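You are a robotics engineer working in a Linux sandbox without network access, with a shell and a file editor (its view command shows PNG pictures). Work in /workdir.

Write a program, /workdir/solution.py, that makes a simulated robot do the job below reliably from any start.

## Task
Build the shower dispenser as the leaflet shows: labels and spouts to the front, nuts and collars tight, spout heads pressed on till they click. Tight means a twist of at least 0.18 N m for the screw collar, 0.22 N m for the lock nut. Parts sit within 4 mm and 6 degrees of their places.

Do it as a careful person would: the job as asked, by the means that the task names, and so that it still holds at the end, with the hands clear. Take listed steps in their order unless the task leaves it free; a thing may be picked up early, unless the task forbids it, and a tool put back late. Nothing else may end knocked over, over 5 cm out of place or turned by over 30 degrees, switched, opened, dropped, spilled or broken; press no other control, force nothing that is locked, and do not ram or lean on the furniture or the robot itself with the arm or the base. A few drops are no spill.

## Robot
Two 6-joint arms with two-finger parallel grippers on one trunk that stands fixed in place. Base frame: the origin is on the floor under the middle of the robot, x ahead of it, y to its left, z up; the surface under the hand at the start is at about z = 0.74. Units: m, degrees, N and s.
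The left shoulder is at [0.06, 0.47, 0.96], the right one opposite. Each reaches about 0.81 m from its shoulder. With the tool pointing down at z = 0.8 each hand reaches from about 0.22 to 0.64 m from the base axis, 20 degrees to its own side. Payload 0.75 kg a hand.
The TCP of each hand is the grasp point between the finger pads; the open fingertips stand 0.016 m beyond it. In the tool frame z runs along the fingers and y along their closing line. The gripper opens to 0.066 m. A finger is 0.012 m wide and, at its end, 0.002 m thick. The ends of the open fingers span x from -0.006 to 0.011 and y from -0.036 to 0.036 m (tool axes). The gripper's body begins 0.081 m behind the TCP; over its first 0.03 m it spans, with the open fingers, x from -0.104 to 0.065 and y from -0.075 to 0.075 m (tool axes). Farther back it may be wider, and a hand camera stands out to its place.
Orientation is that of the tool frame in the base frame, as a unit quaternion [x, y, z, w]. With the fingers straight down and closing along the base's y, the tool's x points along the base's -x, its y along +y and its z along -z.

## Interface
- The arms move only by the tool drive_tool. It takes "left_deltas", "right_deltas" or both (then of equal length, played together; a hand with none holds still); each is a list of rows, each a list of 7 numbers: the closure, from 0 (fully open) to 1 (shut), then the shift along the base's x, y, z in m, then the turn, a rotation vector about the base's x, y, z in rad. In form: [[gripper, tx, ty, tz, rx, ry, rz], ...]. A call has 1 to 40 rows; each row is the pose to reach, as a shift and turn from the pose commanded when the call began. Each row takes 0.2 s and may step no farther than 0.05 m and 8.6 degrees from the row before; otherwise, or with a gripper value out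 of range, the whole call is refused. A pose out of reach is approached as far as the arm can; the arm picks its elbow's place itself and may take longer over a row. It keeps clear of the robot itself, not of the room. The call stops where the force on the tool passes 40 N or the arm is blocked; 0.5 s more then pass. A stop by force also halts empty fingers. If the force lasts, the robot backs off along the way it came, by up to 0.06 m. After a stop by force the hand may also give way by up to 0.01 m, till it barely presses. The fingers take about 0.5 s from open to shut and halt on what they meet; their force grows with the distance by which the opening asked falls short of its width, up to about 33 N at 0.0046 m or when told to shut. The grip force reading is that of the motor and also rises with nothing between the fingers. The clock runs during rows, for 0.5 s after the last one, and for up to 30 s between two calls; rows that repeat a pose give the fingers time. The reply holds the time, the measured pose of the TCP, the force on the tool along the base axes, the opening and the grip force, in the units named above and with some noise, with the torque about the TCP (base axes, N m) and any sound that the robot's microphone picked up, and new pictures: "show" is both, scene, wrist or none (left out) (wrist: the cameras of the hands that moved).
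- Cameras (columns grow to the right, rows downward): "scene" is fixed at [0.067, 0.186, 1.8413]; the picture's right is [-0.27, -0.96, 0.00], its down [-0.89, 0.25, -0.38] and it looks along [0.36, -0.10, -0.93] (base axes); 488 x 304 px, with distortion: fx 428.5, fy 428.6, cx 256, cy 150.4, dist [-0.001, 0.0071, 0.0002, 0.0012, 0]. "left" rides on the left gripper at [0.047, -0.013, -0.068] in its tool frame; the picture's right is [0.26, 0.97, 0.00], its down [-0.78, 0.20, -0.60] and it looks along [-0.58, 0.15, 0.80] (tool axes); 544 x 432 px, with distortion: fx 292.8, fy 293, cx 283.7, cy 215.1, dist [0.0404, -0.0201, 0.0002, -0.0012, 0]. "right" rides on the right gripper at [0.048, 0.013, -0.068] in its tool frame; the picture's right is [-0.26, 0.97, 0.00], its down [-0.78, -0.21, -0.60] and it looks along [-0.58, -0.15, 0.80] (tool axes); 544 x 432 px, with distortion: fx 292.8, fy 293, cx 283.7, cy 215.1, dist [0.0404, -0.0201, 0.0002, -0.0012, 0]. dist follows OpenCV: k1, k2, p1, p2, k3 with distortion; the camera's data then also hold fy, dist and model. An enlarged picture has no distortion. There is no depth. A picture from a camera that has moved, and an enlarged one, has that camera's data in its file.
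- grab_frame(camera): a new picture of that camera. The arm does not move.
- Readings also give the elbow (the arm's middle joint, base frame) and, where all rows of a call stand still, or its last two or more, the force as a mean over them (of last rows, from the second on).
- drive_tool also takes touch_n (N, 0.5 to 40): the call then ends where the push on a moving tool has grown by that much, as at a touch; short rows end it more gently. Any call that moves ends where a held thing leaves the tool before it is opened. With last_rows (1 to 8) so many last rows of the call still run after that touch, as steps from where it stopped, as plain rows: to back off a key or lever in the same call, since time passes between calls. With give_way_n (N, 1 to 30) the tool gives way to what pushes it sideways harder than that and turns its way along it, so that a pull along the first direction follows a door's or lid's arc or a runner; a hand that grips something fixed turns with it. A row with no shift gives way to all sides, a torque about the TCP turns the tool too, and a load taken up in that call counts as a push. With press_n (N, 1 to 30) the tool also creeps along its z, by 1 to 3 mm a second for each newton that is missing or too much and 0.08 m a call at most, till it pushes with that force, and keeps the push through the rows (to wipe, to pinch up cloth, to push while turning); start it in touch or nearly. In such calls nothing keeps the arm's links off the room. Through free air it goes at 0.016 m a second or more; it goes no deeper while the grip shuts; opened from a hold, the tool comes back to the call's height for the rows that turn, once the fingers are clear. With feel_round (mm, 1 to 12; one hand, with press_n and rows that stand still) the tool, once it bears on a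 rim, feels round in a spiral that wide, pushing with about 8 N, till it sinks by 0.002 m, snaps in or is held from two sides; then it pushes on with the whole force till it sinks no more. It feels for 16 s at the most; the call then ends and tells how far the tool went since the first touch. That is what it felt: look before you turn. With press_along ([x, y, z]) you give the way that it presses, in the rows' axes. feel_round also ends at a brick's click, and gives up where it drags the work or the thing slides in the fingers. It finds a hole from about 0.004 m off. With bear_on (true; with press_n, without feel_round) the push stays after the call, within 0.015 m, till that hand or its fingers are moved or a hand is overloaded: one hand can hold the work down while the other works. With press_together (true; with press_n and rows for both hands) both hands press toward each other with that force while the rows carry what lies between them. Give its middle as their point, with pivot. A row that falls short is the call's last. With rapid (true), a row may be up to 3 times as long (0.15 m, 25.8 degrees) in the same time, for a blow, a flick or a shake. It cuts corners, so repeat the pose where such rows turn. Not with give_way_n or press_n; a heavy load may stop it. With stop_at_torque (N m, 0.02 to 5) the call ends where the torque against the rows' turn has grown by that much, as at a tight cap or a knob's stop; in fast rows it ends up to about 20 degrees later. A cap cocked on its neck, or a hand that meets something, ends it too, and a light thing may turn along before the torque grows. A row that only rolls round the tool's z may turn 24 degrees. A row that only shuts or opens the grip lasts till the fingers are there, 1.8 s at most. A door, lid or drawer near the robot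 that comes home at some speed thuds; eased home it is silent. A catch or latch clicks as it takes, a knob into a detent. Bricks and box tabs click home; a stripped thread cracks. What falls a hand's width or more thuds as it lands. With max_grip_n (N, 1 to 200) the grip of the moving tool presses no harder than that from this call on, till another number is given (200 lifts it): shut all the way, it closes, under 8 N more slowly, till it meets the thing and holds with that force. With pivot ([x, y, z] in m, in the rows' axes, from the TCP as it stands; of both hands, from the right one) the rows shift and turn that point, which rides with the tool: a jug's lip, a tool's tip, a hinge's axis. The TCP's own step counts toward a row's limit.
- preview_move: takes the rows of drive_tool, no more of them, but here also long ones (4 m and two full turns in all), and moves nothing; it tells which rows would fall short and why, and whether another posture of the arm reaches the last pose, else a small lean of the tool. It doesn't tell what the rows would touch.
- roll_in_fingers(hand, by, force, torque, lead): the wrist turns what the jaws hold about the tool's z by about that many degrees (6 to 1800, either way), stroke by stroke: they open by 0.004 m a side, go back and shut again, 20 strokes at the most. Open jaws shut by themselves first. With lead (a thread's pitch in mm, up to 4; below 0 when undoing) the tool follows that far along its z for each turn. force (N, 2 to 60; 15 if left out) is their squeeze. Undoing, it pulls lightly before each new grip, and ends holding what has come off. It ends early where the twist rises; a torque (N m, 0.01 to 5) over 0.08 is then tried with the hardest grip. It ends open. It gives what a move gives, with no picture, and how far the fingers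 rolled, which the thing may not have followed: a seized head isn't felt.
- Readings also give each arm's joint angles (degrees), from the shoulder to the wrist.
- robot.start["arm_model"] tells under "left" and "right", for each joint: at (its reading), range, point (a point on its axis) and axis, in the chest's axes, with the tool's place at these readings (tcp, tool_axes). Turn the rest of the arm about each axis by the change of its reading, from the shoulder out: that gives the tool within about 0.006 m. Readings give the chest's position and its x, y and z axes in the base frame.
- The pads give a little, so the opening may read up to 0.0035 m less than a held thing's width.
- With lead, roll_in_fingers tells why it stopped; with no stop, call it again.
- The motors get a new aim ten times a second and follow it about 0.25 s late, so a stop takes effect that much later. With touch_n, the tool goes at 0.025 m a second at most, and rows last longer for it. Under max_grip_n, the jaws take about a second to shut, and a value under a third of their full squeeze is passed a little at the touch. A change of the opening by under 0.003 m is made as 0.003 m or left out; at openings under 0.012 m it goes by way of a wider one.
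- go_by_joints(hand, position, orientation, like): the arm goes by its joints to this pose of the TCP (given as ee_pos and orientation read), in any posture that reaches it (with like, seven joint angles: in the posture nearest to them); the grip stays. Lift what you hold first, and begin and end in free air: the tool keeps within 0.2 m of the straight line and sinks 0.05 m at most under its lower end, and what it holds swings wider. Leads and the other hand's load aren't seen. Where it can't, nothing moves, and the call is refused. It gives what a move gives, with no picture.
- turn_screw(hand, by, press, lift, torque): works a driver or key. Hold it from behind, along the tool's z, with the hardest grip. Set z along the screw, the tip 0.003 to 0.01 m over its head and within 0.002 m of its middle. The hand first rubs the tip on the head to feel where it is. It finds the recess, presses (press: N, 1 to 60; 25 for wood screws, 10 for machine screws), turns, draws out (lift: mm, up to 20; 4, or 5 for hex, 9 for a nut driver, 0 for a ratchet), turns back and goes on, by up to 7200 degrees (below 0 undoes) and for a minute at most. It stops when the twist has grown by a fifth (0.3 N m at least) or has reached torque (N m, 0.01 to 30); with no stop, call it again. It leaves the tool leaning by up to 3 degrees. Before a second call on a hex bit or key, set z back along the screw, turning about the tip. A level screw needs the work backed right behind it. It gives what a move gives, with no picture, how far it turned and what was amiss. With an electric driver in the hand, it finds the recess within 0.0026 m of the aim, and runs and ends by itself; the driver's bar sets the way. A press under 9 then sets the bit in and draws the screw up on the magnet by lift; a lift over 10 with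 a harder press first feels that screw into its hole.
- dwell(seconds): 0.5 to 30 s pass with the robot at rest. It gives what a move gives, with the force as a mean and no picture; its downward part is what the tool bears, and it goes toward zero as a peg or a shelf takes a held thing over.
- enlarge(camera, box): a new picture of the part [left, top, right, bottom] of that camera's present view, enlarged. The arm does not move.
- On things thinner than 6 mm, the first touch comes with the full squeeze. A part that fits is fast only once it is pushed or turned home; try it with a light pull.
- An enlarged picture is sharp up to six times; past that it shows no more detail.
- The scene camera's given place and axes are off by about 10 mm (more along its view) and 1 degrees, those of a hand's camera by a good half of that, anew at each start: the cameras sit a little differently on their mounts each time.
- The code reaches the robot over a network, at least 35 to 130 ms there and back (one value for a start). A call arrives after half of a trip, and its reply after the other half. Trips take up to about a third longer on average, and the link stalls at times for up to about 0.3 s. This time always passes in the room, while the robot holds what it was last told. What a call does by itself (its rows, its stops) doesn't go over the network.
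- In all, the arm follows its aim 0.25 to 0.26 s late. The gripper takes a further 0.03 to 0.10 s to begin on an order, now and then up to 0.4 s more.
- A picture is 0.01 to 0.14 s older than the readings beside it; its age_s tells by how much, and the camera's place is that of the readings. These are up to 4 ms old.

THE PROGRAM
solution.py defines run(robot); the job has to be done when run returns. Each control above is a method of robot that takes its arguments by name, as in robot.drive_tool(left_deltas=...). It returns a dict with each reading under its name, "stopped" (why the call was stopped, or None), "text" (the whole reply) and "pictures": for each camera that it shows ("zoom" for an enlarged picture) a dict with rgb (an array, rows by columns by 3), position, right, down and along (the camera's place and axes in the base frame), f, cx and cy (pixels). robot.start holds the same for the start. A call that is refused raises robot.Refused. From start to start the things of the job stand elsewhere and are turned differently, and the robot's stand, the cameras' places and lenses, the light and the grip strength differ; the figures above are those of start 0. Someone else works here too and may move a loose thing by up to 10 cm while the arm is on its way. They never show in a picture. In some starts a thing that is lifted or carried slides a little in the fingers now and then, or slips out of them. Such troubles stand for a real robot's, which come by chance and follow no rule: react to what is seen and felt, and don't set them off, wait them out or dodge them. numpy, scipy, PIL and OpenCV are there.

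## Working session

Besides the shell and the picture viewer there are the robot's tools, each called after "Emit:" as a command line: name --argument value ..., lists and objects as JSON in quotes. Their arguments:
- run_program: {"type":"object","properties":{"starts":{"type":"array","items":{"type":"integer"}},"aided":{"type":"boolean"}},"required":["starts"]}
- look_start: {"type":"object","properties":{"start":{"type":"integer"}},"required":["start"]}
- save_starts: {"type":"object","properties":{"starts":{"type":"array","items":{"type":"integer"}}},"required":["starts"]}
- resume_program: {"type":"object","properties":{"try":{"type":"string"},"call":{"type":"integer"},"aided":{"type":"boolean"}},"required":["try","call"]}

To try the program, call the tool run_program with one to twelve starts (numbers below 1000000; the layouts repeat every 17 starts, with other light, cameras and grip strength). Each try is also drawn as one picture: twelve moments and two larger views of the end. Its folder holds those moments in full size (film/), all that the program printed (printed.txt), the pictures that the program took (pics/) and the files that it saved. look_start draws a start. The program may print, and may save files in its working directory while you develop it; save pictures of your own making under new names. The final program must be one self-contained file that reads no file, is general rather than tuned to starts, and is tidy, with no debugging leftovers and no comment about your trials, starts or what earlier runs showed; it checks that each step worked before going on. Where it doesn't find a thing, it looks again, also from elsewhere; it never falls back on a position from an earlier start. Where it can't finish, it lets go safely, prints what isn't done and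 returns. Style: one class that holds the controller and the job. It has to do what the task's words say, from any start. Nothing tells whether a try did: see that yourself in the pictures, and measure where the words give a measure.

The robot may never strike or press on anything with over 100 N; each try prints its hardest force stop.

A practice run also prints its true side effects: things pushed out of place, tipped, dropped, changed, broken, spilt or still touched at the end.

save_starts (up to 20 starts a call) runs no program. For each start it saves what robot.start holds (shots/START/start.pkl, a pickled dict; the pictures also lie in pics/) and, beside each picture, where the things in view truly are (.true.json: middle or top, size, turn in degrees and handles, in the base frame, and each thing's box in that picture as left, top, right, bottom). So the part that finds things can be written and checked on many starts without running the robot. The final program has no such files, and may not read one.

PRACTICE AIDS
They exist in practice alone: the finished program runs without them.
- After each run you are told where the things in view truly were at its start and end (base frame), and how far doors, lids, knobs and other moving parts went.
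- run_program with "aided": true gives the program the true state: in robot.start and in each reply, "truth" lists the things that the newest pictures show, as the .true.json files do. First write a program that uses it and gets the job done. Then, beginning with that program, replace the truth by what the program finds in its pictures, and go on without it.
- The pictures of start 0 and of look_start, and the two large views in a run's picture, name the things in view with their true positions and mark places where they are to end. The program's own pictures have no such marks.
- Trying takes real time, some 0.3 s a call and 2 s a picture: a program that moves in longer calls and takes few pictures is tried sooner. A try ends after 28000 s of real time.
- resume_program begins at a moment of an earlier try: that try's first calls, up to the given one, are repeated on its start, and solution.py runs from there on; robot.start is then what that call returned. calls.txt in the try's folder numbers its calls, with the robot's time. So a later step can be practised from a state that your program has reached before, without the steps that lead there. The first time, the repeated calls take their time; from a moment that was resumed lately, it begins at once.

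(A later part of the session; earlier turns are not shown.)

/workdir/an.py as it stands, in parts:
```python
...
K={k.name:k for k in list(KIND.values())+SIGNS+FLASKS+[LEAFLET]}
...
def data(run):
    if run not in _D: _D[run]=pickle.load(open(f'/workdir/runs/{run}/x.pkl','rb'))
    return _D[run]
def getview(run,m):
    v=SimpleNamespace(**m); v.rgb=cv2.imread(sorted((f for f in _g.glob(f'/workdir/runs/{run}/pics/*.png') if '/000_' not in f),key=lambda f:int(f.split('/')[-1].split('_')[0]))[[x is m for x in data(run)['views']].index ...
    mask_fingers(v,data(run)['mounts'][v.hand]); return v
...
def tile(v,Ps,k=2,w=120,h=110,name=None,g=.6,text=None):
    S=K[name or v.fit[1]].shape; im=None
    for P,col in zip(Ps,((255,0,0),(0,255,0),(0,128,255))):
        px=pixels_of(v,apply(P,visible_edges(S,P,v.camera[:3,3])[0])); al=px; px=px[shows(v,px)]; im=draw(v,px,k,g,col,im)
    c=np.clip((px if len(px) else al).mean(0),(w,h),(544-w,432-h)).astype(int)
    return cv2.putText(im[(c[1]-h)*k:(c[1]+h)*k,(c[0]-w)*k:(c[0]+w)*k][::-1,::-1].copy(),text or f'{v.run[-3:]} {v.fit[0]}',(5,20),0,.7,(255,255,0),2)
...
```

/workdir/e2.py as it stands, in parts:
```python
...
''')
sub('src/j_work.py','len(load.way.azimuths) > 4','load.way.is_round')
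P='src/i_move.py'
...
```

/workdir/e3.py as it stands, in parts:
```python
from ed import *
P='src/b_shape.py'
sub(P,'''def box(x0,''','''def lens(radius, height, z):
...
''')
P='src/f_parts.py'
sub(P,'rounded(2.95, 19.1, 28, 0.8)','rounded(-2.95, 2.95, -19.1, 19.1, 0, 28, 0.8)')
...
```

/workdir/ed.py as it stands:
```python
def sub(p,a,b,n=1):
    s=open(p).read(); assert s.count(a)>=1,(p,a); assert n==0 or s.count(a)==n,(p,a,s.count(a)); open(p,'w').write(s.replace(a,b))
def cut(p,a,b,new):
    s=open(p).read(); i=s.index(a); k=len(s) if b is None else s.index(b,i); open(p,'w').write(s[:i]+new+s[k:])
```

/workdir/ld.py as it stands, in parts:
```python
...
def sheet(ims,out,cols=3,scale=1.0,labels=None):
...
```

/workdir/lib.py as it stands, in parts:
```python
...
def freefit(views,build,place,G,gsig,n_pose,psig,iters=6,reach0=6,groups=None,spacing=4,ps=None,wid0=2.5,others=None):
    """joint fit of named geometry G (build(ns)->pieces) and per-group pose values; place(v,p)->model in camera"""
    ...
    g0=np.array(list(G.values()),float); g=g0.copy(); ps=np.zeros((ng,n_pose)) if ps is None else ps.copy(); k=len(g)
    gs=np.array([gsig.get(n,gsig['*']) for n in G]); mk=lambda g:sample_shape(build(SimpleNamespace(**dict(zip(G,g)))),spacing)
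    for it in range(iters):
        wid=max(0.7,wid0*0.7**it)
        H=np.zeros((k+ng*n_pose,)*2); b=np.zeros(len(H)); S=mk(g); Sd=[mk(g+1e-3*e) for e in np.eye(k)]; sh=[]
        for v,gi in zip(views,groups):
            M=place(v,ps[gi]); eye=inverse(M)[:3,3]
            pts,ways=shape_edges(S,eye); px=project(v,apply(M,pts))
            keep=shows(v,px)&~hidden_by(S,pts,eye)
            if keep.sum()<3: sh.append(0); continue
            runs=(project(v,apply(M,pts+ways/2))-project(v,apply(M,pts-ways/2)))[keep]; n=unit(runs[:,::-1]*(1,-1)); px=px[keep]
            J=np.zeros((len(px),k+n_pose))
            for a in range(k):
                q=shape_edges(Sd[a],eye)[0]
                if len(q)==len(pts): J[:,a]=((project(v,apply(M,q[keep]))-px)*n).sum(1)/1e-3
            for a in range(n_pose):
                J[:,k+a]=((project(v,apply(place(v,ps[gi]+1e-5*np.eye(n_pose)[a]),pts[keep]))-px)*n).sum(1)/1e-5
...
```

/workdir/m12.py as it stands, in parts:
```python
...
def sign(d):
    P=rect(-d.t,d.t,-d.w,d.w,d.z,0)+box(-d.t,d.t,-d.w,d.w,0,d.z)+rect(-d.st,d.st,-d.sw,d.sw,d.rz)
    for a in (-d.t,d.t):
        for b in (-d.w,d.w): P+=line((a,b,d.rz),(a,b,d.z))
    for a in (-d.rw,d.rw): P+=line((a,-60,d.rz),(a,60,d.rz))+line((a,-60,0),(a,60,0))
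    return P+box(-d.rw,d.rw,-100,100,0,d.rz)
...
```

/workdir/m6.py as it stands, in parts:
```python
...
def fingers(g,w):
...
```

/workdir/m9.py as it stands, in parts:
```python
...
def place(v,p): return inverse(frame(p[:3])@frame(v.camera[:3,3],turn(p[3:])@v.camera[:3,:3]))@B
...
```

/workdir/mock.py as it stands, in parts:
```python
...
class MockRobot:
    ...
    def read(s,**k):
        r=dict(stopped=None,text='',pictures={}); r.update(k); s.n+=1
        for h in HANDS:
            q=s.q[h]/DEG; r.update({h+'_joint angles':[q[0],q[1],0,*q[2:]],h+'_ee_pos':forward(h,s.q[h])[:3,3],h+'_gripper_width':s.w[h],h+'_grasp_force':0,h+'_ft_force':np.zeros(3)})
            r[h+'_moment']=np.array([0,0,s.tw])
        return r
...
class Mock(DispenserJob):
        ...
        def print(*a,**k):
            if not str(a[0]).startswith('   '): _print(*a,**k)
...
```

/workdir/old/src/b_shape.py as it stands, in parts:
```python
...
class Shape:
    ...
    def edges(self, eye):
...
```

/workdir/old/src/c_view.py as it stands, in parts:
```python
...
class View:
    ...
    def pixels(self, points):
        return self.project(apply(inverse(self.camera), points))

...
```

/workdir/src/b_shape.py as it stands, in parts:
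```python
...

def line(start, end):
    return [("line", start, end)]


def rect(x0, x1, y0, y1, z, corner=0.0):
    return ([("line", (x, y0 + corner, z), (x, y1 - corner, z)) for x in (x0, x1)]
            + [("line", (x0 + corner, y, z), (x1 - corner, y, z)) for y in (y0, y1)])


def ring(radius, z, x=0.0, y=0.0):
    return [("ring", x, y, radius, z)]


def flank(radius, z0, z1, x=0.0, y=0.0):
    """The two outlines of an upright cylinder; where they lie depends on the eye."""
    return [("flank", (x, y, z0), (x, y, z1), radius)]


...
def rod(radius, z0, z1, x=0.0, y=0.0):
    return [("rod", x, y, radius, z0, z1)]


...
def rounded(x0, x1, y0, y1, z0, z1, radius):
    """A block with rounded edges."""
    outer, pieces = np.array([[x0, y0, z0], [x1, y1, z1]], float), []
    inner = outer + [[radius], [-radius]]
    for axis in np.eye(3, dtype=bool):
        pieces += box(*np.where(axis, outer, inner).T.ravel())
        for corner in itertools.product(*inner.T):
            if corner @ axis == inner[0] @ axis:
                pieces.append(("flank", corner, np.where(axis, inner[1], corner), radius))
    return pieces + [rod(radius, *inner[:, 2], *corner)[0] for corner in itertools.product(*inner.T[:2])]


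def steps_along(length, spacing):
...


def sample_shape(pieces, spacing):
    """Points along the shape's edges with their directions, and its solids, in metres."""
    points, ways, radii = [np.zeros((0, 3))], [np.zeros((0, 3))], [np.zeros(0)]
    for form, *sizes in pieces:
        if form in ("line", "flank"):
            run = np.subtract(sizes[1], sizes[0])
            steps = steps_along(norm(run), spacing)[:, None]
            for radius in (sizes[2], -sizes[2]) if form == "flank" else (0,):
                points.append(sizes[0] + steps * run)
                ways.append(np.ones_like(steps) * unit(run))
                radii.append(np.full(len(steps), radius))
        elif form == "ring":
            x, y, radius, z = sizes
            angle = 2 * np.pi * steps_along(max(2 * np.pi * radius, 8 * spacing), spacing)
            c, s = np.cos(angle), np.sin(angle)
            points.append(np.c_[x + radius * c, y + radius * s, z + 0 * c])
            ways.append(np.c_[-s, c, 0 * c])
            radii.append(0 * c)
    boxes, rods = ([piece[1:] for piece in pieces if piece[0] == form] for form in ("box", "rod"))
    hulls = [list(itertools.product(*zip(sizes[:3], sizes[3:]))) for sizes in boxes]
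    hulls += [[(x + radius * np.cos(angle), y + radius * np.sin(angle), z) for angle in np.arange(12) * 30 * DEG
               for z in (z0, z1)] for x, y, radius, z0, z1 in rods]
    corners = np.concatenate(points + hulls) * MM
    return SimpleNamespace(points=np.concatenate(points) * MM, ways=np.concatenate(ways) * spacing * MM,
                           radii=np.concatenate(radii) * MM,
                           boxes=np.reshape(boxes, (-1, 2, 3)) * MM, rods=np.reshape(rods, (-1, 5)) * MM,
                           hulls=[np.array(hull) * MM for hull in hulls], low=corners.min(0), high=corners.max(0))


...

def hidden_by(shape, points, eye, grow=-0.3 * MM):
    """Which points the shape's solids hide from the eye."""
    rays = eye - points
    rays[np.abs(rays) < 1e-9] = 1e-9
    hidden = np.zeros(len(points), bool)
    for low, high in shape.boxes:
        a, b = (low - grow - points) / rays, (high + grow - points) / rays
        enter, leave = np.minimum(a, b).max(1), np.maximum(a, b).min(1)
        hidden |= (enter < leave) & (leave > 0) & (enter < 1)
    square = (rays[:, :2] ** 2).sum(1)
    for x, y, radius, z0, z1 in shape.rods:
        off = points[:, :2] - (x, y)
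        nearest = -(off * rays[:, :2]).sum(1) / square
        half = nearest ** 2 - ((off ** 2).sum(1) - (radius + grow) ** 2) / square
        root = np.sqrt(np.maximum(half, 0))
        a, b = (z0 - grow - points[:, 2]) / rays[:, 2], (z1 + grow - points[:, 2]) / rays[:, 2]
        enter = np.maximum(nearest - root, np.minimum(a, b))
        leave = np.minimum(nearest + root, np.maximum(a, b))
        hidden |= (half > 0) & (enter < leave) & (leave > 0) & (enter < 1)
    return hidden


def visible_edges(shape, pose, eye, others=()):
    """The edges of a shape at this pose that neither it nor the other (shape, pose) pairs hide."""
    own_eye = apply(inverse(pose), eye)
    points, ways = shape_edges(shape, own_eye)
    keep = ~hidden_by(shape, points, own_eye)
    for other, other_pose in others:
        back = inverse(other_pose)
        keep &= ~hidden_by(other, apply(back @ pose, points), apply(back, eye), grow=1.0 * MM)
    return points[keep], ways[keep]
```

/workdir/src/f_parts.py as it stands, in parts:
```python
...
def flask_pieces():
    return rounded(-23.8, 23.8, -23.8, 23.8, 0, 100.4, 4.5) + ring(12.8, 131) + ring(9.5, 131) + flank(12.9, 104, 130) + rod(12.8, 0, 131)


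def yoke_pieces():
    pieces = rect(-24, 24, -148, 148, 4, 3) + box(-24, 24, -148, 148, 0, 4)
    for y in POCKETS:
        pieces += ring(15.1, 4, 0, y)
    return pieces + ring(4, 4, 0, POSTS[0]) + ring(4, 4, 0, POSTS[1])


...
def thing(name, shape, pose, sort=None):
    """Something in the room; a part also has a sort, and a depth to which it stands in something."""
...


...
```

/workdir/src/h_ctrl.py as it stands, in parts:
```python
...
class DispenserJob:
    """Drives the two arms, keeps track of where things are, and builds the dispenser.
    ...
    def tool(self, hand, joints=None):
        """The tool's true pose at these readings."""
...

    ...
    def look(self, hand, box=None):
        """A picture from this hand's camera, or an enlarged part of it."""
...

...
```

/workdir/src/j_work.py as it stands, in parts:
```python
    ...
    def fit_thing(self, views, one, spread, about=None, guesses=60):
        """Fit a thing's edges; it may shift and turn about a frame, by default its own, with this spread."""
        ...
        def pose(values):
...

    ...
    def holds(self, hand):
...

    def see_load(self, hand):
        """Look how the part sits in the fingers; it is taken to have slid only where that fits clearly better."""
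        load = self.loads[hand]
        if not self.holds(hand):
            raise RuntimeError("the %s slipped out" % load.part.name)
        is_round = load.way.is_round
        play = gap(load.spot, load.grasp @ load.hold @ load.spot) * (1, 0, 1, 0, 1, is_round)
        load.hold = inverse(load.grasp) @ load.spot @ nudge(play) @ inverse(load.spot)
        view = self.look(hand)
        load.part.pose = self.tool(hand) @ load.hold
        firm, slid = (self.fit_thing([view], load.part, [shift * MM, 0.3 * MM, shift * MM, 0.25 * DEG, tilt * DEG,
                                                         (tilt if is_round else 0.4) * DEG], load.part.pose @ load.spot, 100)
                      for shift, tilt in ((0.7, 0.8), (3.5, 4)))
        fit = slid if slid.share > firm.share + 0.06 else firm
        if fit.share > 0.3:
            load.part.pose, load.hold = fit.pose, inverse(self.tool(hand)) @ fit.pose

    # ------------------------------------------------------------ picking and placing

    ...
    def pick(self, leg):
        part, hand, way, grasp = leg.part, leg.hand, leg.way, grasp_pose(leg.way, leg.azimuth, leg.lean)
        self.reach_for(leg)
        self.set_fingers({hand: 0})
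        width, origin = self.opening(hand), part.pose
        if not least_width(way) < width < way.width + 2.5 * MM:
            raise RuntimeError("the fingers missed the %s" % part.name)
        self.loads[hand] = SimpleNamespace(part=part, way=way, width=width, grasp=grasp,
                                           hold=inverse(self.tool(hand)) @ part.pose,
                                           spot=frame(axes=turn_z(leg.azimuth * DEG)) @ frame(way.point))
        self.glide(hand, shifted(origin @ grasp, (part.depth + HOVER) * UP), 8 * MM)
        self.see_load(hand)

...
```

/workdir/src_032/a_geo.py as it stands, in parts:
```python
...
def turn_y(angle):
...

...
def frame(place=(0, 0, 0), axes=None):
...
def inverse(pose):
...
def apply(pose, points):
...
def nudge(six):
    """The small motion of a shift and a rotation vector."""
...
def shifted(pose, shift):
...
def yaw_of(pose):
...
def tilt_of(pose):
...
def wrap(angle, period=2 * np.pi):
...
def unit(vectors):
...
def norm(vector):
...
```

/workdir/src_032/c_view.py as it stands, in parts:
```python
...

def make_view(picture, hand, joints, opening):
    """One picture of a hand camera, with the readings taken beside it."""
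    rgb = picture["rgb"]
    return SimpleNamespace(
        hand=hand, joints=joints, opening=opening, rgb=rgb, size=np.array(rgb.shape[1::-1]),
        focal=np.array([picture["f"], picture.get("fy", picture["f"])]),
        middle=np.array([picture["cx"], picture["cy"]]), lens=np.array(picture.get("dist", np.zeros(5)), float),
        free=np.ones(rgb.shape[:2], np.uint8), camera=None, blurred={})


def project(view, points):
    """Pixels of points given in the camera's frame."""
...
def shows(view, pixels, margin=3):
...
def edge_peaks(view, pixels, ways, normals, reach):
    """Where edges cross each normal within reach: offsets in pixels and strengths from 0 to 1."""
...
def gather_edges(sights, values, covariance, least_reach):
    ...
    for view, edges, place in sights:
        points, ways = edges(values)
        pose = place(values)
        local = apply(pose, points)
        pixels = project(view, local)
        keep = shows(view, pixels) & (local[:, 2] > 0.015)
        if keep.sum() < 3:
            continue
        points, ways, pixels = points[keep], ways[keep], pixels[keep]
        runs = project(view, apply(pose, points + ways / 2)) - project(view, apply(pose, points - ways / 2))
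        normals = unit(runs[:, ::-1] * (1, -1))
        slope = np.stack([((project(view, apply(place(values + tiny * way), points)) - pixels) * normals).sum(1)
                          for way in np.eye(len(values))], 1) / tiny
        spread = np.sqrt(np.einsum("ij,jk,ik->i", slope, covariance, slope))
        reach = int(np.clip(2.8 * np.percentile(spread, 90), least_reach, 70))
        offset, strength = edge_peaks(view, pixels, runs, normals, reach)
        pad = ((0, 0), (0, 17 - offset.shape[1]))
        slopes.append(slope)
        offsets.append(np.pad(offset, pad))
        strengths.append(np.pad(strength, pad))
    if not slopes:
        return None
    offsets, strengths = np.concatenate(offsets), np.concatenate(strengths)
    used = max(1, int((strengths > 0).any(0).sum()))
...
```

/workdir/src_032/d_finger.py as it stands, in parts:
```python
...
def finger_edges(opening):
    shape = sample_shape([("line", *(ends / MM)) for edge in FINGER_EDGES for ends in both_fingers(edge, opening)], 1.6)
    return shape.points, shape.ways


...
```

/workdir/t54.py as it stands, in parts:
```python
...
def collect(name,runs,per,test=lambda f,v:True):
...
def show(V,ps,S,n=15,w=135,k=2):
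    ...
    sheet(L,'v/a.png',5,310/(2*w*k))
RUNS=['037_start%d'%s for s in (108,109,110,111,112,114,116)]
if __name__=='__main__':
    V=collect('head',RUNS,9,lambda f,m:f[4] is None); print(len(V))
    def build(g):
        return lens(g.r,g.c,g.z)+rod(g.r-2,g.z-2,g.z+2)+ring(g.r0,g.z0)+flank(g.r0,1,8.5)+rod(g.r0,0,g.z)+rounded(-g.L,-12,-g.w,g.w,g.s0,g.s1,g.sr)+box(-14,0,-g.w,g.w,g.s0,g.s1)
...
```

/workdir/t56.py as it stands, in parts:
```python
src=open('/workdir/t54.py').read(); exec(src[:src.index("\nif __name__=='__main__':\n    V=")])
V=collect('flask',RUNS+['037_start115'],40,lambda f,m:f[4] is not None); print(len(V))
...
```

View /workdir/v/a.png

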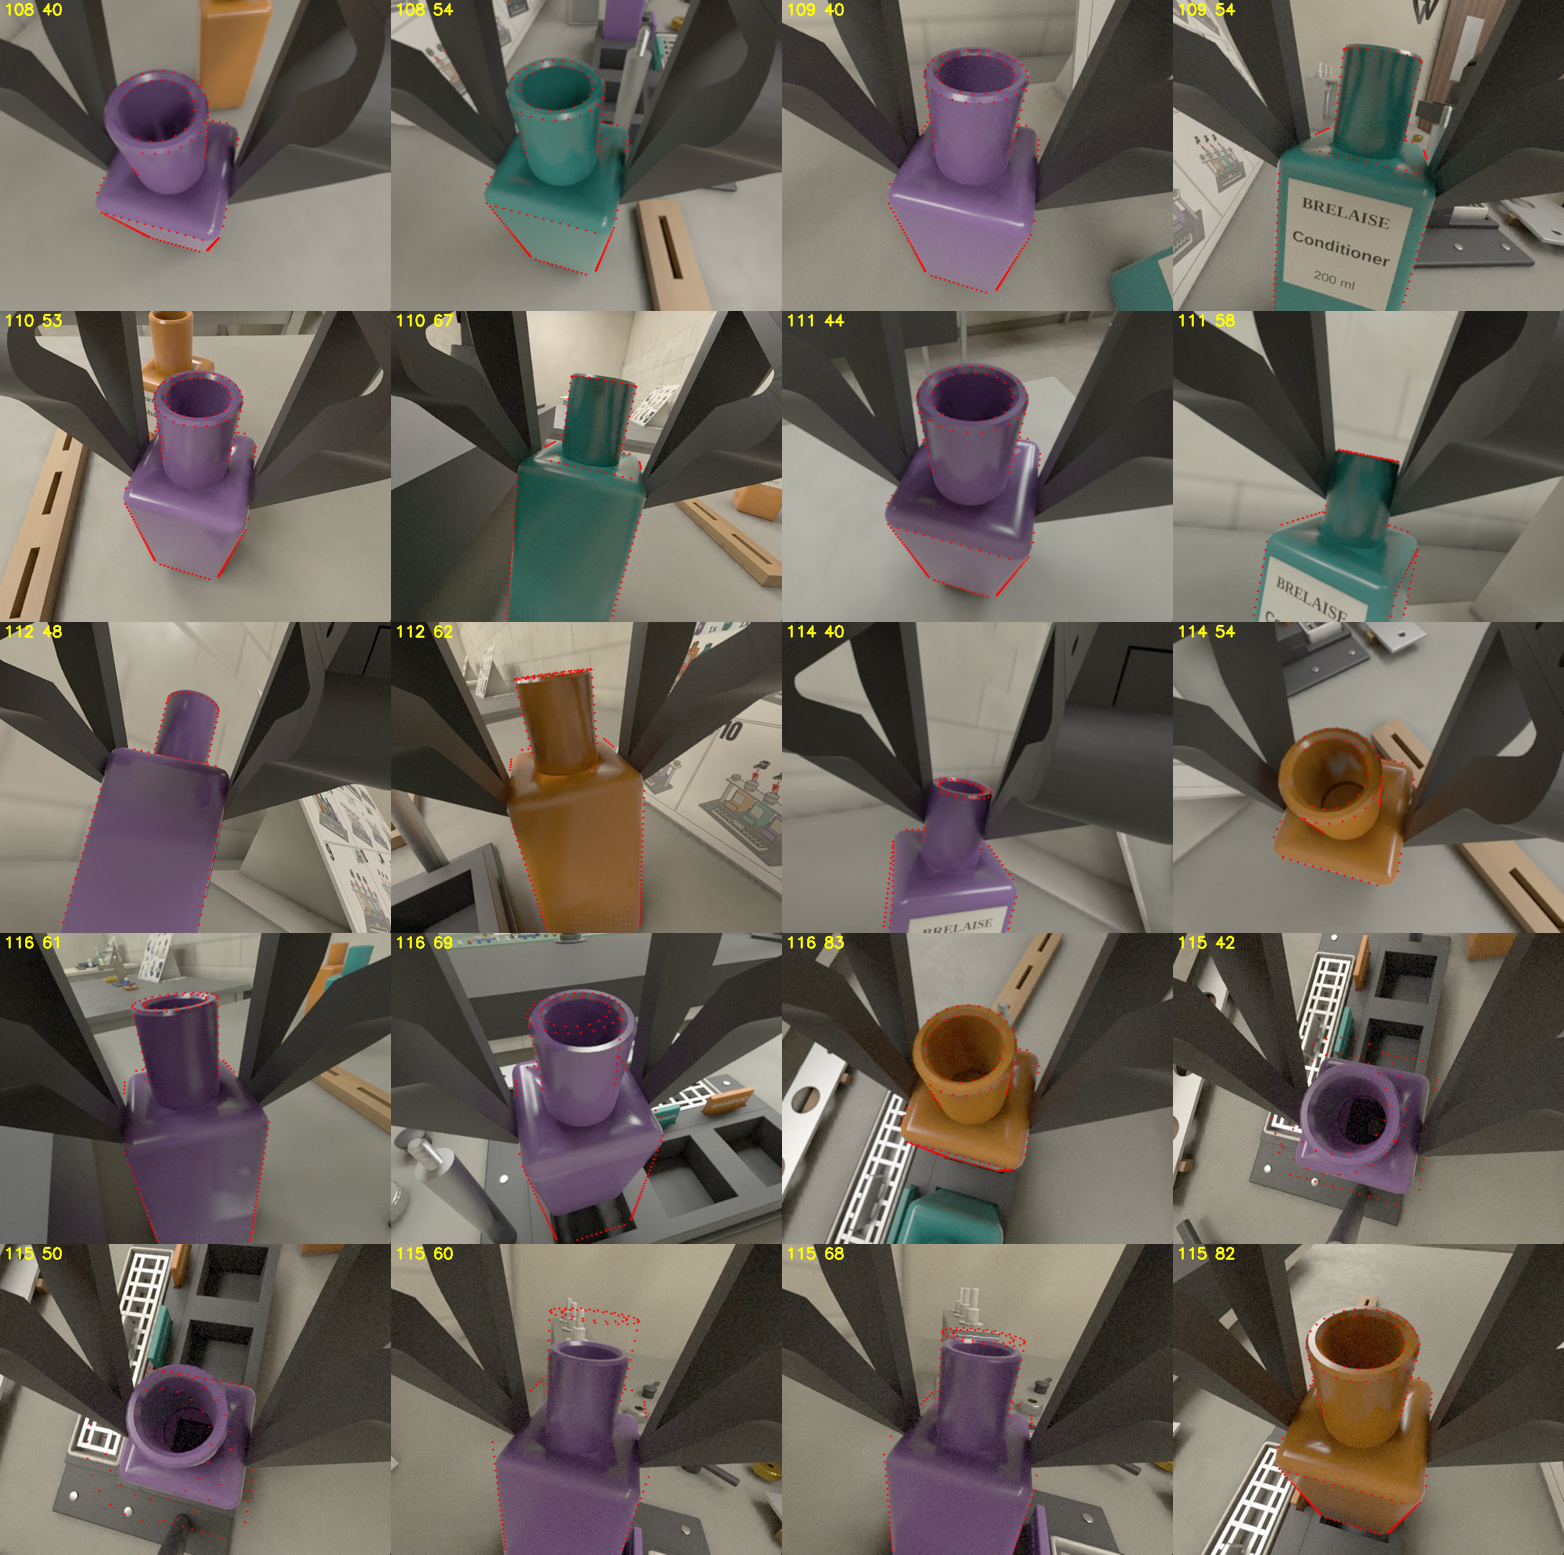

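```bash
cd /workdir; cp -r src src_037; cat > e1.py <<'EOF'
from ed import *
p='src/b_shape.py'
sub(p,'''def line(start, end):
    return [("line", start, end)]
''','''def line(start, end, radius=0.0, outward=(0, 0, 0)):
    """An edge; with a radius, the outlines of a cylinder, or of the quarter of it that faces outward."""
    return [("line", start, end, radius, outward)]
''')
sub(p,'''    return ([("line", (x, y0 + corner, z), (x, y1 - corner, z)) for x in (x0, x1)]
            + [("line", (x0 + corner, y, z), (x1 - corner, y, z)) for y in (y0, y1)])
''','''    return (sum((line((x, y0 + corner, z), (x, y1 - corner, z)) for x in (x0, x1)), [])
            + sum((line((x0 + corner, y, z), (x1 - corner, y, z)) for y in (y0, y1)), []))
''')
sub(p,'''    return [("flank", (x, y, z0), (x, y, z1), radius)]''','''    return line((x, y, z0), (x, y, z1), radius)''')
sub(p,'''pieces.append(("flank", corner, np.where(axis, inner[1], corner), radius))''','''pieces += line(corner, np.where(axis, inner[1], corner), radius, np.sign(corner - inner.mean(0)) * ~axis)''')
cut(p,'    points, ways, radii = [np.zeros((0, 3))]','    boxes, rods = (','''    edges = [np.zeros((0, 10))]
    for form, *sizes in pieces:
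        if form == "line":
            start, end, radius, outward = sizes
            run = np.subtract(end, start)
            edges += [np.r_[start + step * run, unit(run), side, outward][None]
                      for side in {radius, -radius} for step in steps_along(norm(run), spacing)]
        elif form == "ring":
            x, y, radius, z = sizes
            angle = 2 * np.pi * steps_along(max(2 * np.pi * radius, 8 * spacing), spacing)
            c, s = np.cos(angle), np.sin(angle)
            edges.append(np.c_[x + radius * c, y + radius * s, z + 0 * c, -s, c, np.zeros((len(c), 5))])
    points, ways, radii, outwards = np.split(np.concatenate(edges), (3, 6, 7), 1)
''')
cut(p,'    corners = np.concatenate(points + hulls)','\n\ndef hidden_by','''    corners = np.concatenate([points] + hulls) * MM
    return SimpleNamespace(points=points * MM, ways=ways * spacing * MM, radii=radii[:, 0] * MM, outwards=outwards,
                           boxes=np.reshape(boxes, (-1, 2, 3)) * MM, rods=np.reshape(rods, (-1, 5)) * MM,
                           hulls=[np.array(hull) * MM for hull in hulls], low=corners.min(0), high=corners.max(0))


def shape_edges(shape, eye):
    """All edge points and directions for an eye at this place in the shape's frame."""
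    radii, aside = shape.radii[:, None], np.cross(unit(shape.ways), eye - shape.points)
    cosine = abs(radii) / np.maximum(np.linalg.norm(aside, axis=1, keepdims=True), abs(radii) + 1e-9)
    toward = np.cross(unit(aside), unit(shape.ways))
    return shape.points + abs(radii) * cosine * toward + radii * np.sqrt(1 - cosine ** 2) * unit(aside), shape.ways
''')
sub(p,'''    keep = ~hidden_by(shape, points, own_eye)
''','''    keep = ((points - shape.points) * shape.outwards >= 0).all(1) & ~hidden_by(shape, points, own_eye)
''')
sub('src/d_finger.py','''    shape = sample_shape([("line", *(ends / MM)) for edge''','''    shape = sample_shape([line(*ends / MM)[0] for edge''')
p='src/c_view.py'
sub(p,'''        points, ways, pixels = points[keep], ways[keep], pixels[keep]
''','''        points, ways, pixels = points[keep], ways[keep], pixels[keep]
        grain = np.maximum(1, GRAIN * view.focal[0] / local[keep, 2:])
''')
sub(p,'''        slope = np.stack([((project(view, apply(place(values + tiny * way), points)) - pixels) * normals).sum(1)
                          for way in np.eye(len(values))], 1) / tiny
''','''        slope = np.stack([((project(view, apply(place(values + tiny * way), points)) - pixels) * normals).sum(1)
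                          for way in np.eye(len(values))], 1) / (tiny * grain)
''')
sub(p,'edge_peaks(view, pixels, runs, normals, reach)','edge_peaks(view, pixels, runs, normals * grain, reach)')
sub(p,'''def make_view(''','''GRAIN = 0.35 * MM


def make_view(''')
sub('lib.py','keep=shows(v,px)&~hidden_by(S,pts,eye)','keep=shows(v,px)&~hidden_by(S,pts,eye)&((pts-S.points)*S.outwards>=0).all(1)')
EOF
python e1.py; cat > t57.py <<'EOF'
src=open('/workdir/t54.py').read(); exec(src[:src.index("\nif __name__=='__main__':\n    V=")])
V=collect('flask',RUNS,40,lambda f,m:True); print(len(V))
V=[v for v in V if not (v.run.endswith('116') and 62<v.fit[0]<76)][::2]
def build(g):
    return rounded(-g.w,g.w,-g.w,g.w,g.z0,g.h,g.r)+ring(g.ro,g.zo)+ring(g.ri,g.zi)+flank(g.rn,104,129)+rod(12.3,0,g.zo)
G=dict(w=23.8,z0=0,h=100.4,r=4.5,ro=12.8,zo=131,ri=9.5,zi=131,rn=12.9)
g,ps,S=freefit(V,build,lambda v,p:inverse(v.camera)@v.P@nudge(p),G,{'*':1.5},6,np.r_[2e-3,2e-3,1e-3,.02,.02,.03],iters=9,spacing=2,wid0=4)
show(V,ps,S,w=200,k=1)
EOF
python t57.py
```

```text
143
share 0.5681485494603997
w=23.94, z0=1.33?, h=99.55, r=5.03, ro=12.90, zo=131.13, ri=9.58, zi=130.99, rn=12.95
```

View /workdir/v/a.png

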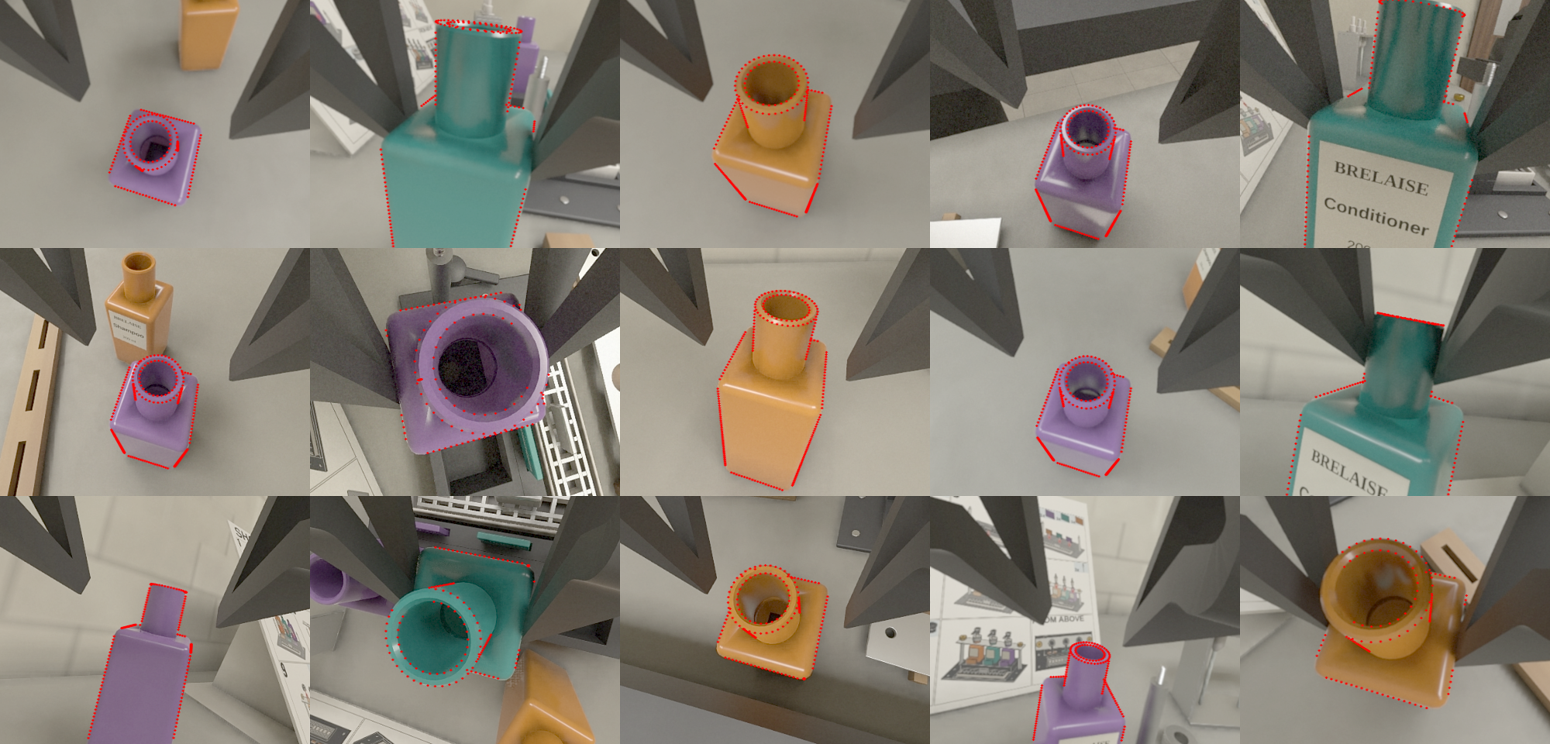

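```bash
cd /workdir; cat > e1.py <<'EOF'
from ed import *
cut('src/f_parts.py','    return rounded(-23.8','\n\ndef yoke_pieces','''    return rounded(-24, 24, -24, 24, 0, 100, 5) + ring(12.9, 131) + ring(9.6, 131) + flank(13, 104, 129) + rod(12.8, 0, 131)
''')
cut('src/j_work.py','    def see_load(self, hand):','    # ------------------------------------------------------------ picking and placing','''    def fit_load(self, view, load):
        """The best fit of a held part; it is taken to have slid only where that fits clearly better."""
        part, known = load.part, load.part.pose

        def fit_from(drop, lean, shift, tilt):
            about = shifted(known @ load.spot, -drop * MM * UP) @ frame(axes=turn_y(lean * DEG))
            part.pose = about @ inverse(load.spot)
            turns = tilt if load.way.is_round else 0.4
            return self.fit_thing([view], part, [shift * MM, 0.3 * MM, shift * MM, 0.25 * DEG, tilt * DEG, turns * DEG], about, 100)

        fit, slid = fit_from(0, 0, 0.7, 0.8), fit_from(0, 0, 3.5, 4)
        if max(fit.share, slid.share) < max(0.45, 0.85 * load.share):
            slides = [fit_from(drop, lean, 2.5, 3) for drop in (0, 5, 10, 15) for lean in (0, -6, 6, -12, 12)]
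            slid = max([slid] + slides, key=lambda each: each.share - 0.05 * (each is not slid))
        part.pose = known
        return slid if slid.share > fit.share + 0.06 else fit

    def see_load(self, hand):
        """Look how the part sits in the fingers."""
        load = self.loads[hand]
        if not self.holds(hand):
            raise RuntimeError("the %s slipped out" % load.part.name)
        play = gap(load.spot, load.grasp @ load.hold @ load.spot) * (1, 0, 1, 0, 1, load.way.is_round)
        load.hold = inverse(load.grasp) @ load.spot @ nudge(play) @ inverse(load.spot)
        fit = self.fit_load(self.look(hand), load)
        if fit.share > 0.3:
            load.part.pose, load.hold, load.share = fit.pose, inverse(self.tool(hand)) @ fit.pose, fit.share

''')
sub('src/j_work.py','''width=width, grasp=grasp,
''','''width=width, grasp=grasp, share=0.6,
''')
EOF
python e1.py; cat > t58.py <<'EOF'
src=open('/workdir/t54.py').read(); exec(src[:src.index("\nif __name__=='__main__':\n    V=")])
def truth_at(D,call,name,c):
    for n,k,kw,r in D['rec']:
        if n==call and 'truth' in r:
            T=[t for t in r['truth'] if t['name']==name]
            if T: return min(T,key=lambda t:norm(t['centre']-c))
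def cen(name,P): S=K[name].shape; return apply(P,(S.low+S.high)/2)
def held(run,test=lambda f:True):
    D=data(run); j=DispenserJob.__new__(DispenserJob); j.things=[]; share=.6; hold=None
    for m in D['views']:
        F=m.get('fits',[])
        if not F or not test(F[0]): continue
        n,name,P0,_,about,spread=F[0]
        if about is None: share=.6; hold=None; continue
        v=getview(run,m); part=thing(name,K[name].shape,P0,K[name])
        spot=inverse(P0)@about
        if hold is not None: part.pose=v.camera@hold
        load=SimpleNamespace(part=part,spot=spot,share=share,way=SimpleNamespace(is_round=spread[5]>.5*DEG))
        t0=time.time(); f=j.fit_load(v,load); dt=time.time()-t0
        if f.share>.3: share=f.share; hold=inverse(v.camera)@f.pose
        t=truth_at(D,m['call'],name,cen(name,f.pose)); v.fit=F[0]
        yield v,name,f,t,dt,six(gap(about,f.pose@spot))
if __name__=='__main__':
    L=[]
    for run,lo,hi in eval(sys.argv[1]):
        for v,name,f,t,dt,g in held('037_start%d'%run,lambda f:lo<=f[0]<=hi):
            print(run,v.fit[0],name,'%.2f %.1fs'%(f.share,dt),g,'tilt %.1f'%(tilt_of(f.pose)/DEG),t and (f3(t['centre']-cen(name,f.pose),1e3).round(1),t.get('tilt',0)))
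            L.append(tile(v,[f.pose],1,200,160))
    sheet(L[:20],'v/a.png',5,.78)
EOF
python t58.py "[(115,36,72),(116,58,76)]"
```

```text
115 40 body wash flask 0.64 0.0s [-0.62  0.07  0.2   0.03 -0.14 -0.18] tilt 0.4 (array([ 5.2, -1.2, -0.9]), 0)
115 42 body wash flask 0.68 0.2s [  0.23  -0.17 -14.43   0.09  -0.4   -0.29] tilt 1.0 (array([ 2.4, -0.7,  0.3]), 1)
115 44 body wash flask 0.64 0.3s [  4.19  -0.09 -15.21  -0.02   2.99  -0.11] tilt 3.6 (array([ 3. , -1. , -0.3]), 3)
115 46 body wash flask 0.77 0.0s [  3.96  -0.03 -14.87  -0.05   3.95  -0.02] tilt 5.5 (array([ 2.7, -1.5, -0.1]), 5)
115 48 body wash flask 0.58 0.3s [  3.98   0.06 -14.68  -0.09   2.68   0.11] tilt 6.6 (array([ 2.2, -0.6, -0.1]), 3)
115 50 body wash flask 0.49 0.2s [  2.53   0.1  -11.39  -0.12   4.44   0.14] tilt 11.3 (array([ 3.5, -0.4, -2.5]), 5)
115 52 body wash flask 0.27 0.3s [  1.87   0.03 -11.2   -0.16   4.37   0.29] tilt 18.1 (array([ 4.5,  1.2, -3.3]), 5)
115 54 body wash flask 0.31 0.3s [  1.38   0.22 -22.93  -0.09   8.53   0.21] tilt 18.6 (array([8.7, 2.1, 2.2]), 4)
115 58 body wash flask 0.60 0.0s [ 0.12  0.   -0.01 -0.03 -0.02  0.  ] tilt 0.1 (array([ 4.5, -1.5, -0.4]), 0)
115 60 body wash flask 0.56 0.3s [  0.27   0.01 -12.76  -0.29   1.54   0.17] tilt 1.6 (array([ 1.9, -1.8,  1.4]), 2)
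115 62 body wash flask 0.64 0.0s [  0.09  -0.01 -12.63  -0.2    2.06   0.14] tilt 1.1 (array([ 2.8, -2.4,  1.4]), 1)
115 64 body wash flask 0.64 0.0s [  0.26   0.   -12.4   -0.26   1.08   0.12] tilt 0.0 (array([ 2.1, -1.8,  1.1]), 0)
115 66 body wash flask 0.64 0.0s [  0.57   0.15 -12.41  -0.25   1.04   0.18] tilt 0.0 (array([ 2.6, -2. ,  1. ]), 1)
115 68 body wash flask 0.57 0.0s [ 1.    0.46 -5.37 -0.4   0.26  0.2 ] tilt 0.0 (array([ 2.1, -1. ,  2.1]), 0)
116 61 body wash flask 0.61 0.0s [ 0.69  0.56  0.65  0.18 -0.   -0.14] tilt 0.5 (array([ 6.1, -1.6,  3.2]), 0)
116 63 body wash flask 0.63 0.0s [-0.12  0.37 -0.01  0.02  0.32 -0.09] tilt 0.9 (array([ 3.5, -2.8, -1.9]), 1)
116 65 body wash flask 0.61 0.3s [ -0.05   0.27  -0.24   0.63 -13.82  -0.15] tilt 13.6 (array([ 3.6, -2.9,  0.2]), 14)
116 67 body wash flask 0.67 0.0s [ -0.25   0.14   0.36   0.38 -12.3   -0.16] tilt 12.4 (array([ 3.1, -3.2,  0. ]), 12)
116 69 body wash flask 0.61 0.0s [ -0.16  -0.1    0.68   0.09 -11.    -0.27] tilt 12.0 (array([ 3. , -3.8, -0. ]), 12)
116 74 conditioner flask 0.65 0.0s [ 0.4  -0.18  0.02  0.14  0.41 -0.03] tilt 0.2 (array([ 3.2, -2.4,  2. ]), 0)
116 76 conditioner flask 0.75 0.0s [ 0.18 -0.12 -0.61  0.16 -0.13  0.04] tilt 0.3 (array([ 2.9, -2.6,  0.1]), 0)
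```

View /workdir/v/a.png

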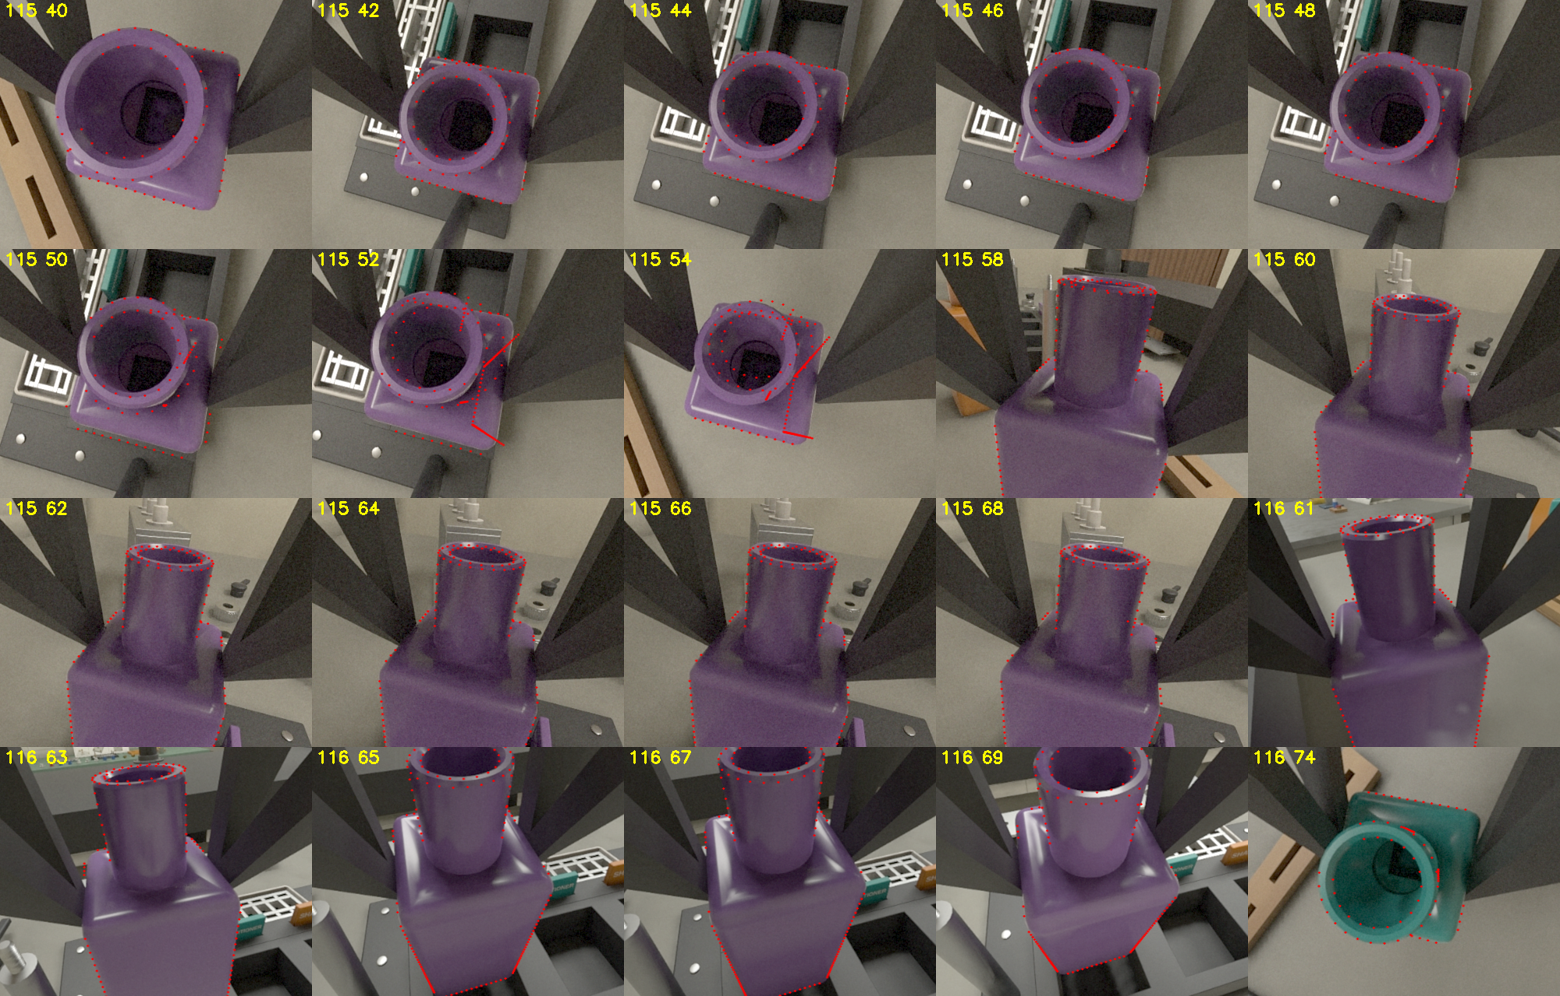

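```bash
cd /workdir; cat > t59.py <<'EOF'
src=open('/workdir/t58.py').read(); exec(src[:src.index("\nif __name__=='__main__':\n    L=")])
R=[];L=[]
for run in eval(sys.argv[1]):
    rows=[]
    for v,name,f,t,dt,g in held('037_start%d'%run):
        if t is None: continue
        e=(t['centre']-cen(name,f.pose))*1e3
        if norm(e)>25: continue
        rows.append((run,v.fit[0],name,f.share,dt,g,tilt_of(f.pose)/DEG,t.get('tilt',0),e,wrap(t['yaw']+90-yaw_of(f.pose)/DEG,K[name].period) if K[name].period>90 else 0,tile(v,[f.pose],1,200,160)))
    _D.clear(); med=np.median([r[8] for r in rows],0)
    for r in rows:
        bad=abs(r[6]-r[7])>2.5 or abs(r[8]-med)[2]>3.5 or norm((r[8]-med)[:2])>5 or 2.5<abs(r[9])<60
        R.append((r[2].split()[-1],r[3],r[4],bad))
        if bad: print(r[0],r[1],r[2],'%.2f %.1fs'%r[3:5],r[5],'tilt %.1f/%d'%r[6:8],(r[8]-med).round(1),'yaw %.1f'%r[9]); L.append(r[10])
for k in sorted({r[0] for r in R}):
    A=np.array([r[1:] for r in R if r[0]==k],float); print(k,len(A),'share',np.percentile(A[:,0],[5,50]).round(2),'multi',(A[:,1]>.12).mean().round(2),'bad',A[:,2].sum())
sheet(L[:20],'v/a.png',5,.78)
EOF
python t59.py "[108,109,110,111,112,113,114,116]"
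```

```text
108 21 body wash sign 0.57 0.2s [ -1.92  -0.24 -15.98   0.06  -9.58   0.1 ] tilt 9.5/0 [ 0.3  0.9 14.4] yaw -0.5
109 97 pump insert 0.51 0.0s [ 3.43 -0.16 -1.46 -0.09  2.29  0.47] tilt 2.4/1 [-5.3  1.3  3. ] yaw 0.0
109 104 pump insert 0.58 0.0s [ 0.81  0.03 -0.63 -0.11 -0.17 -0.  ] tilt 0.1/0 [-5.  -0.8  1.3] yaw 0.0
109 111 pump insert 0.46 0.3s [ 0.92  0.04 -0.04  0.1  -0.79  0.01] tilt 0.8/1 [-7.1  0.3  2. ] yaw 0.0
109 132 screw collar 0.68 0.0s [ 0.37  0.07  0.43  0.02 -0.08  0.  ] tilt 0.4/0 [-5.3  0.3  2. ] yaw 0.0
110 48 shampoo sign 0.50 0.0s [-0.25 -0.31 -0.15  0.01  0.03  0.06] tilt 0.0/0 [-0.9  0.  -3.8] yaw 0.9
110 103 pump insert 0.61 0.0s [0.31 0.04 0.2  0.17 0.11 0.  ] tilt 0.4/0 [5.  1.8 0.9] yaw 0.0
110 105 pump insert 0.57 0.0s [ 0.05  0.05  0.12  0.41  2.83 -1.06] tilt 2.7/0 [1.  3.  0.4] yaw 0.0
110 110 pump insert 0.62 0.0s [ 0.23  0.06  0.11  0.62 -0.19  0.02] tilt 0.6/1 [4.8 1.6 1.4] yaw 0.0
110 117 pump insert 0.63 0.0s [ 0.06 -0.   -0.27 -0.1   0.45  0.  ] tilt 0.7/0 [6.6 1.2 1.7] yaw 0.0
110 161 spout head 0.35 0.2s [ 0.96  0.18  1.21  0.01 -0.3   0.04] tilt 0.5/15 [9.5 6.1 0.4] yaw -42.3
110 163 spout head 0.39 0.2s [ 1.11  0.2  -0.2   0.02  1.97  0.22] tilt 2.3/16 [9.9 5.  0.9] yaw -43.3
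111 10 drip pan 0.80 0.0s [-0.02  0.45 -0.07 -0.   -0.19 -0.06] tilt 2.6/0 [0.6 0.1 0.6] yaw 0.8
111 96 pump insert 0.41 0.3s [ 0.17  0.04  0.65  0.01  0.45 -0.  ] tilt 0.9/0 [5.9 0.8 0.1] yaw 0.0
111 103 pump insert 0.52 0.0s [ 0.46 -0.1   0.11 -0.01 -0.03 -0.  ] tilt 0.2/0 [5.4 0.1 0.5] yaw 0.0
111 159 spout head 0.61 0.0s [-2.69  0.25  1.03  0.08 -0.63  0.68] tilt 0.7/1 [ 8.1 -0.6  0.5] yaw -0.0
114 12 drip grid 0.73 0.0s [-0.23  0.03  0.32  0.02  0.   -0.03] tilt 0.2/0 [ 4.9  1.3 -0.5] yaw -0.9
114 19 body wash sign 0.65 0.0s [-0.1   0.25  0.35 -0.01  0.07 -0.13] tilt 0.1/0 [5.2 0.  0.8] yaw -0.8
114 26 conditioner sign 0.64 0.0s [ 0.5   0.05 -0.04  0.06 -0.07 -0.04] tilt 0.3/0 [5.6 0.2 1.2] yaw -0.9
114 28 conditioner sign 0.61 0.0s [ 0.09 -0.05 -0.11 -0.05  0.13  0.01] tilt 1.5/0 [ 0.5 -0.  -3.6] yaw -0.5
114 35 shampoo sign 0.64 0.2s [ -2.97   0.13 -14.09   0.02  -5.56   0.05] tilt 5.7/1 [ 0.4  2.1 14. ] yaw -0.2
114 40 body wash flask 0.46 0.2s [0.06 0.17 0.14 0.13 0.19 0.05] tilt 0.5/0 [ 6.3 -3.3  1.3] yaw -1.2
116 49 shampoo sign 0.58 0.2s [ -3.37  -0.25 -15.52  -0.02 -10.14   0.07] tilt 10.0/1 [-0.1  2.5 14.5] yaw 0.3
collar 52 share [0.59 0.73] multi 0.02 bad 1.0
flask 67 share [0.57 0.69] multi 0.06 bad 1.0
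grid 21 share [0.56 0.71] multi 0.33 bad 1.0
head 41 share [0.57 0.75] multi 0.07 bad 3.0
insert 42 share [0.44 0.55] multi 0.19 bad 9.0
nut 6 share [0.71 0.8 ] multi 0.0 bad 0.0
pan 18 share [0.77 0.8 ] multi 0.0 bad 1.0
sign 52 share [0.49 0.62] multi 0.19 bad 7.0
yoke 17 share [0.58 0.72] multi 0.12 bad 0.0
```

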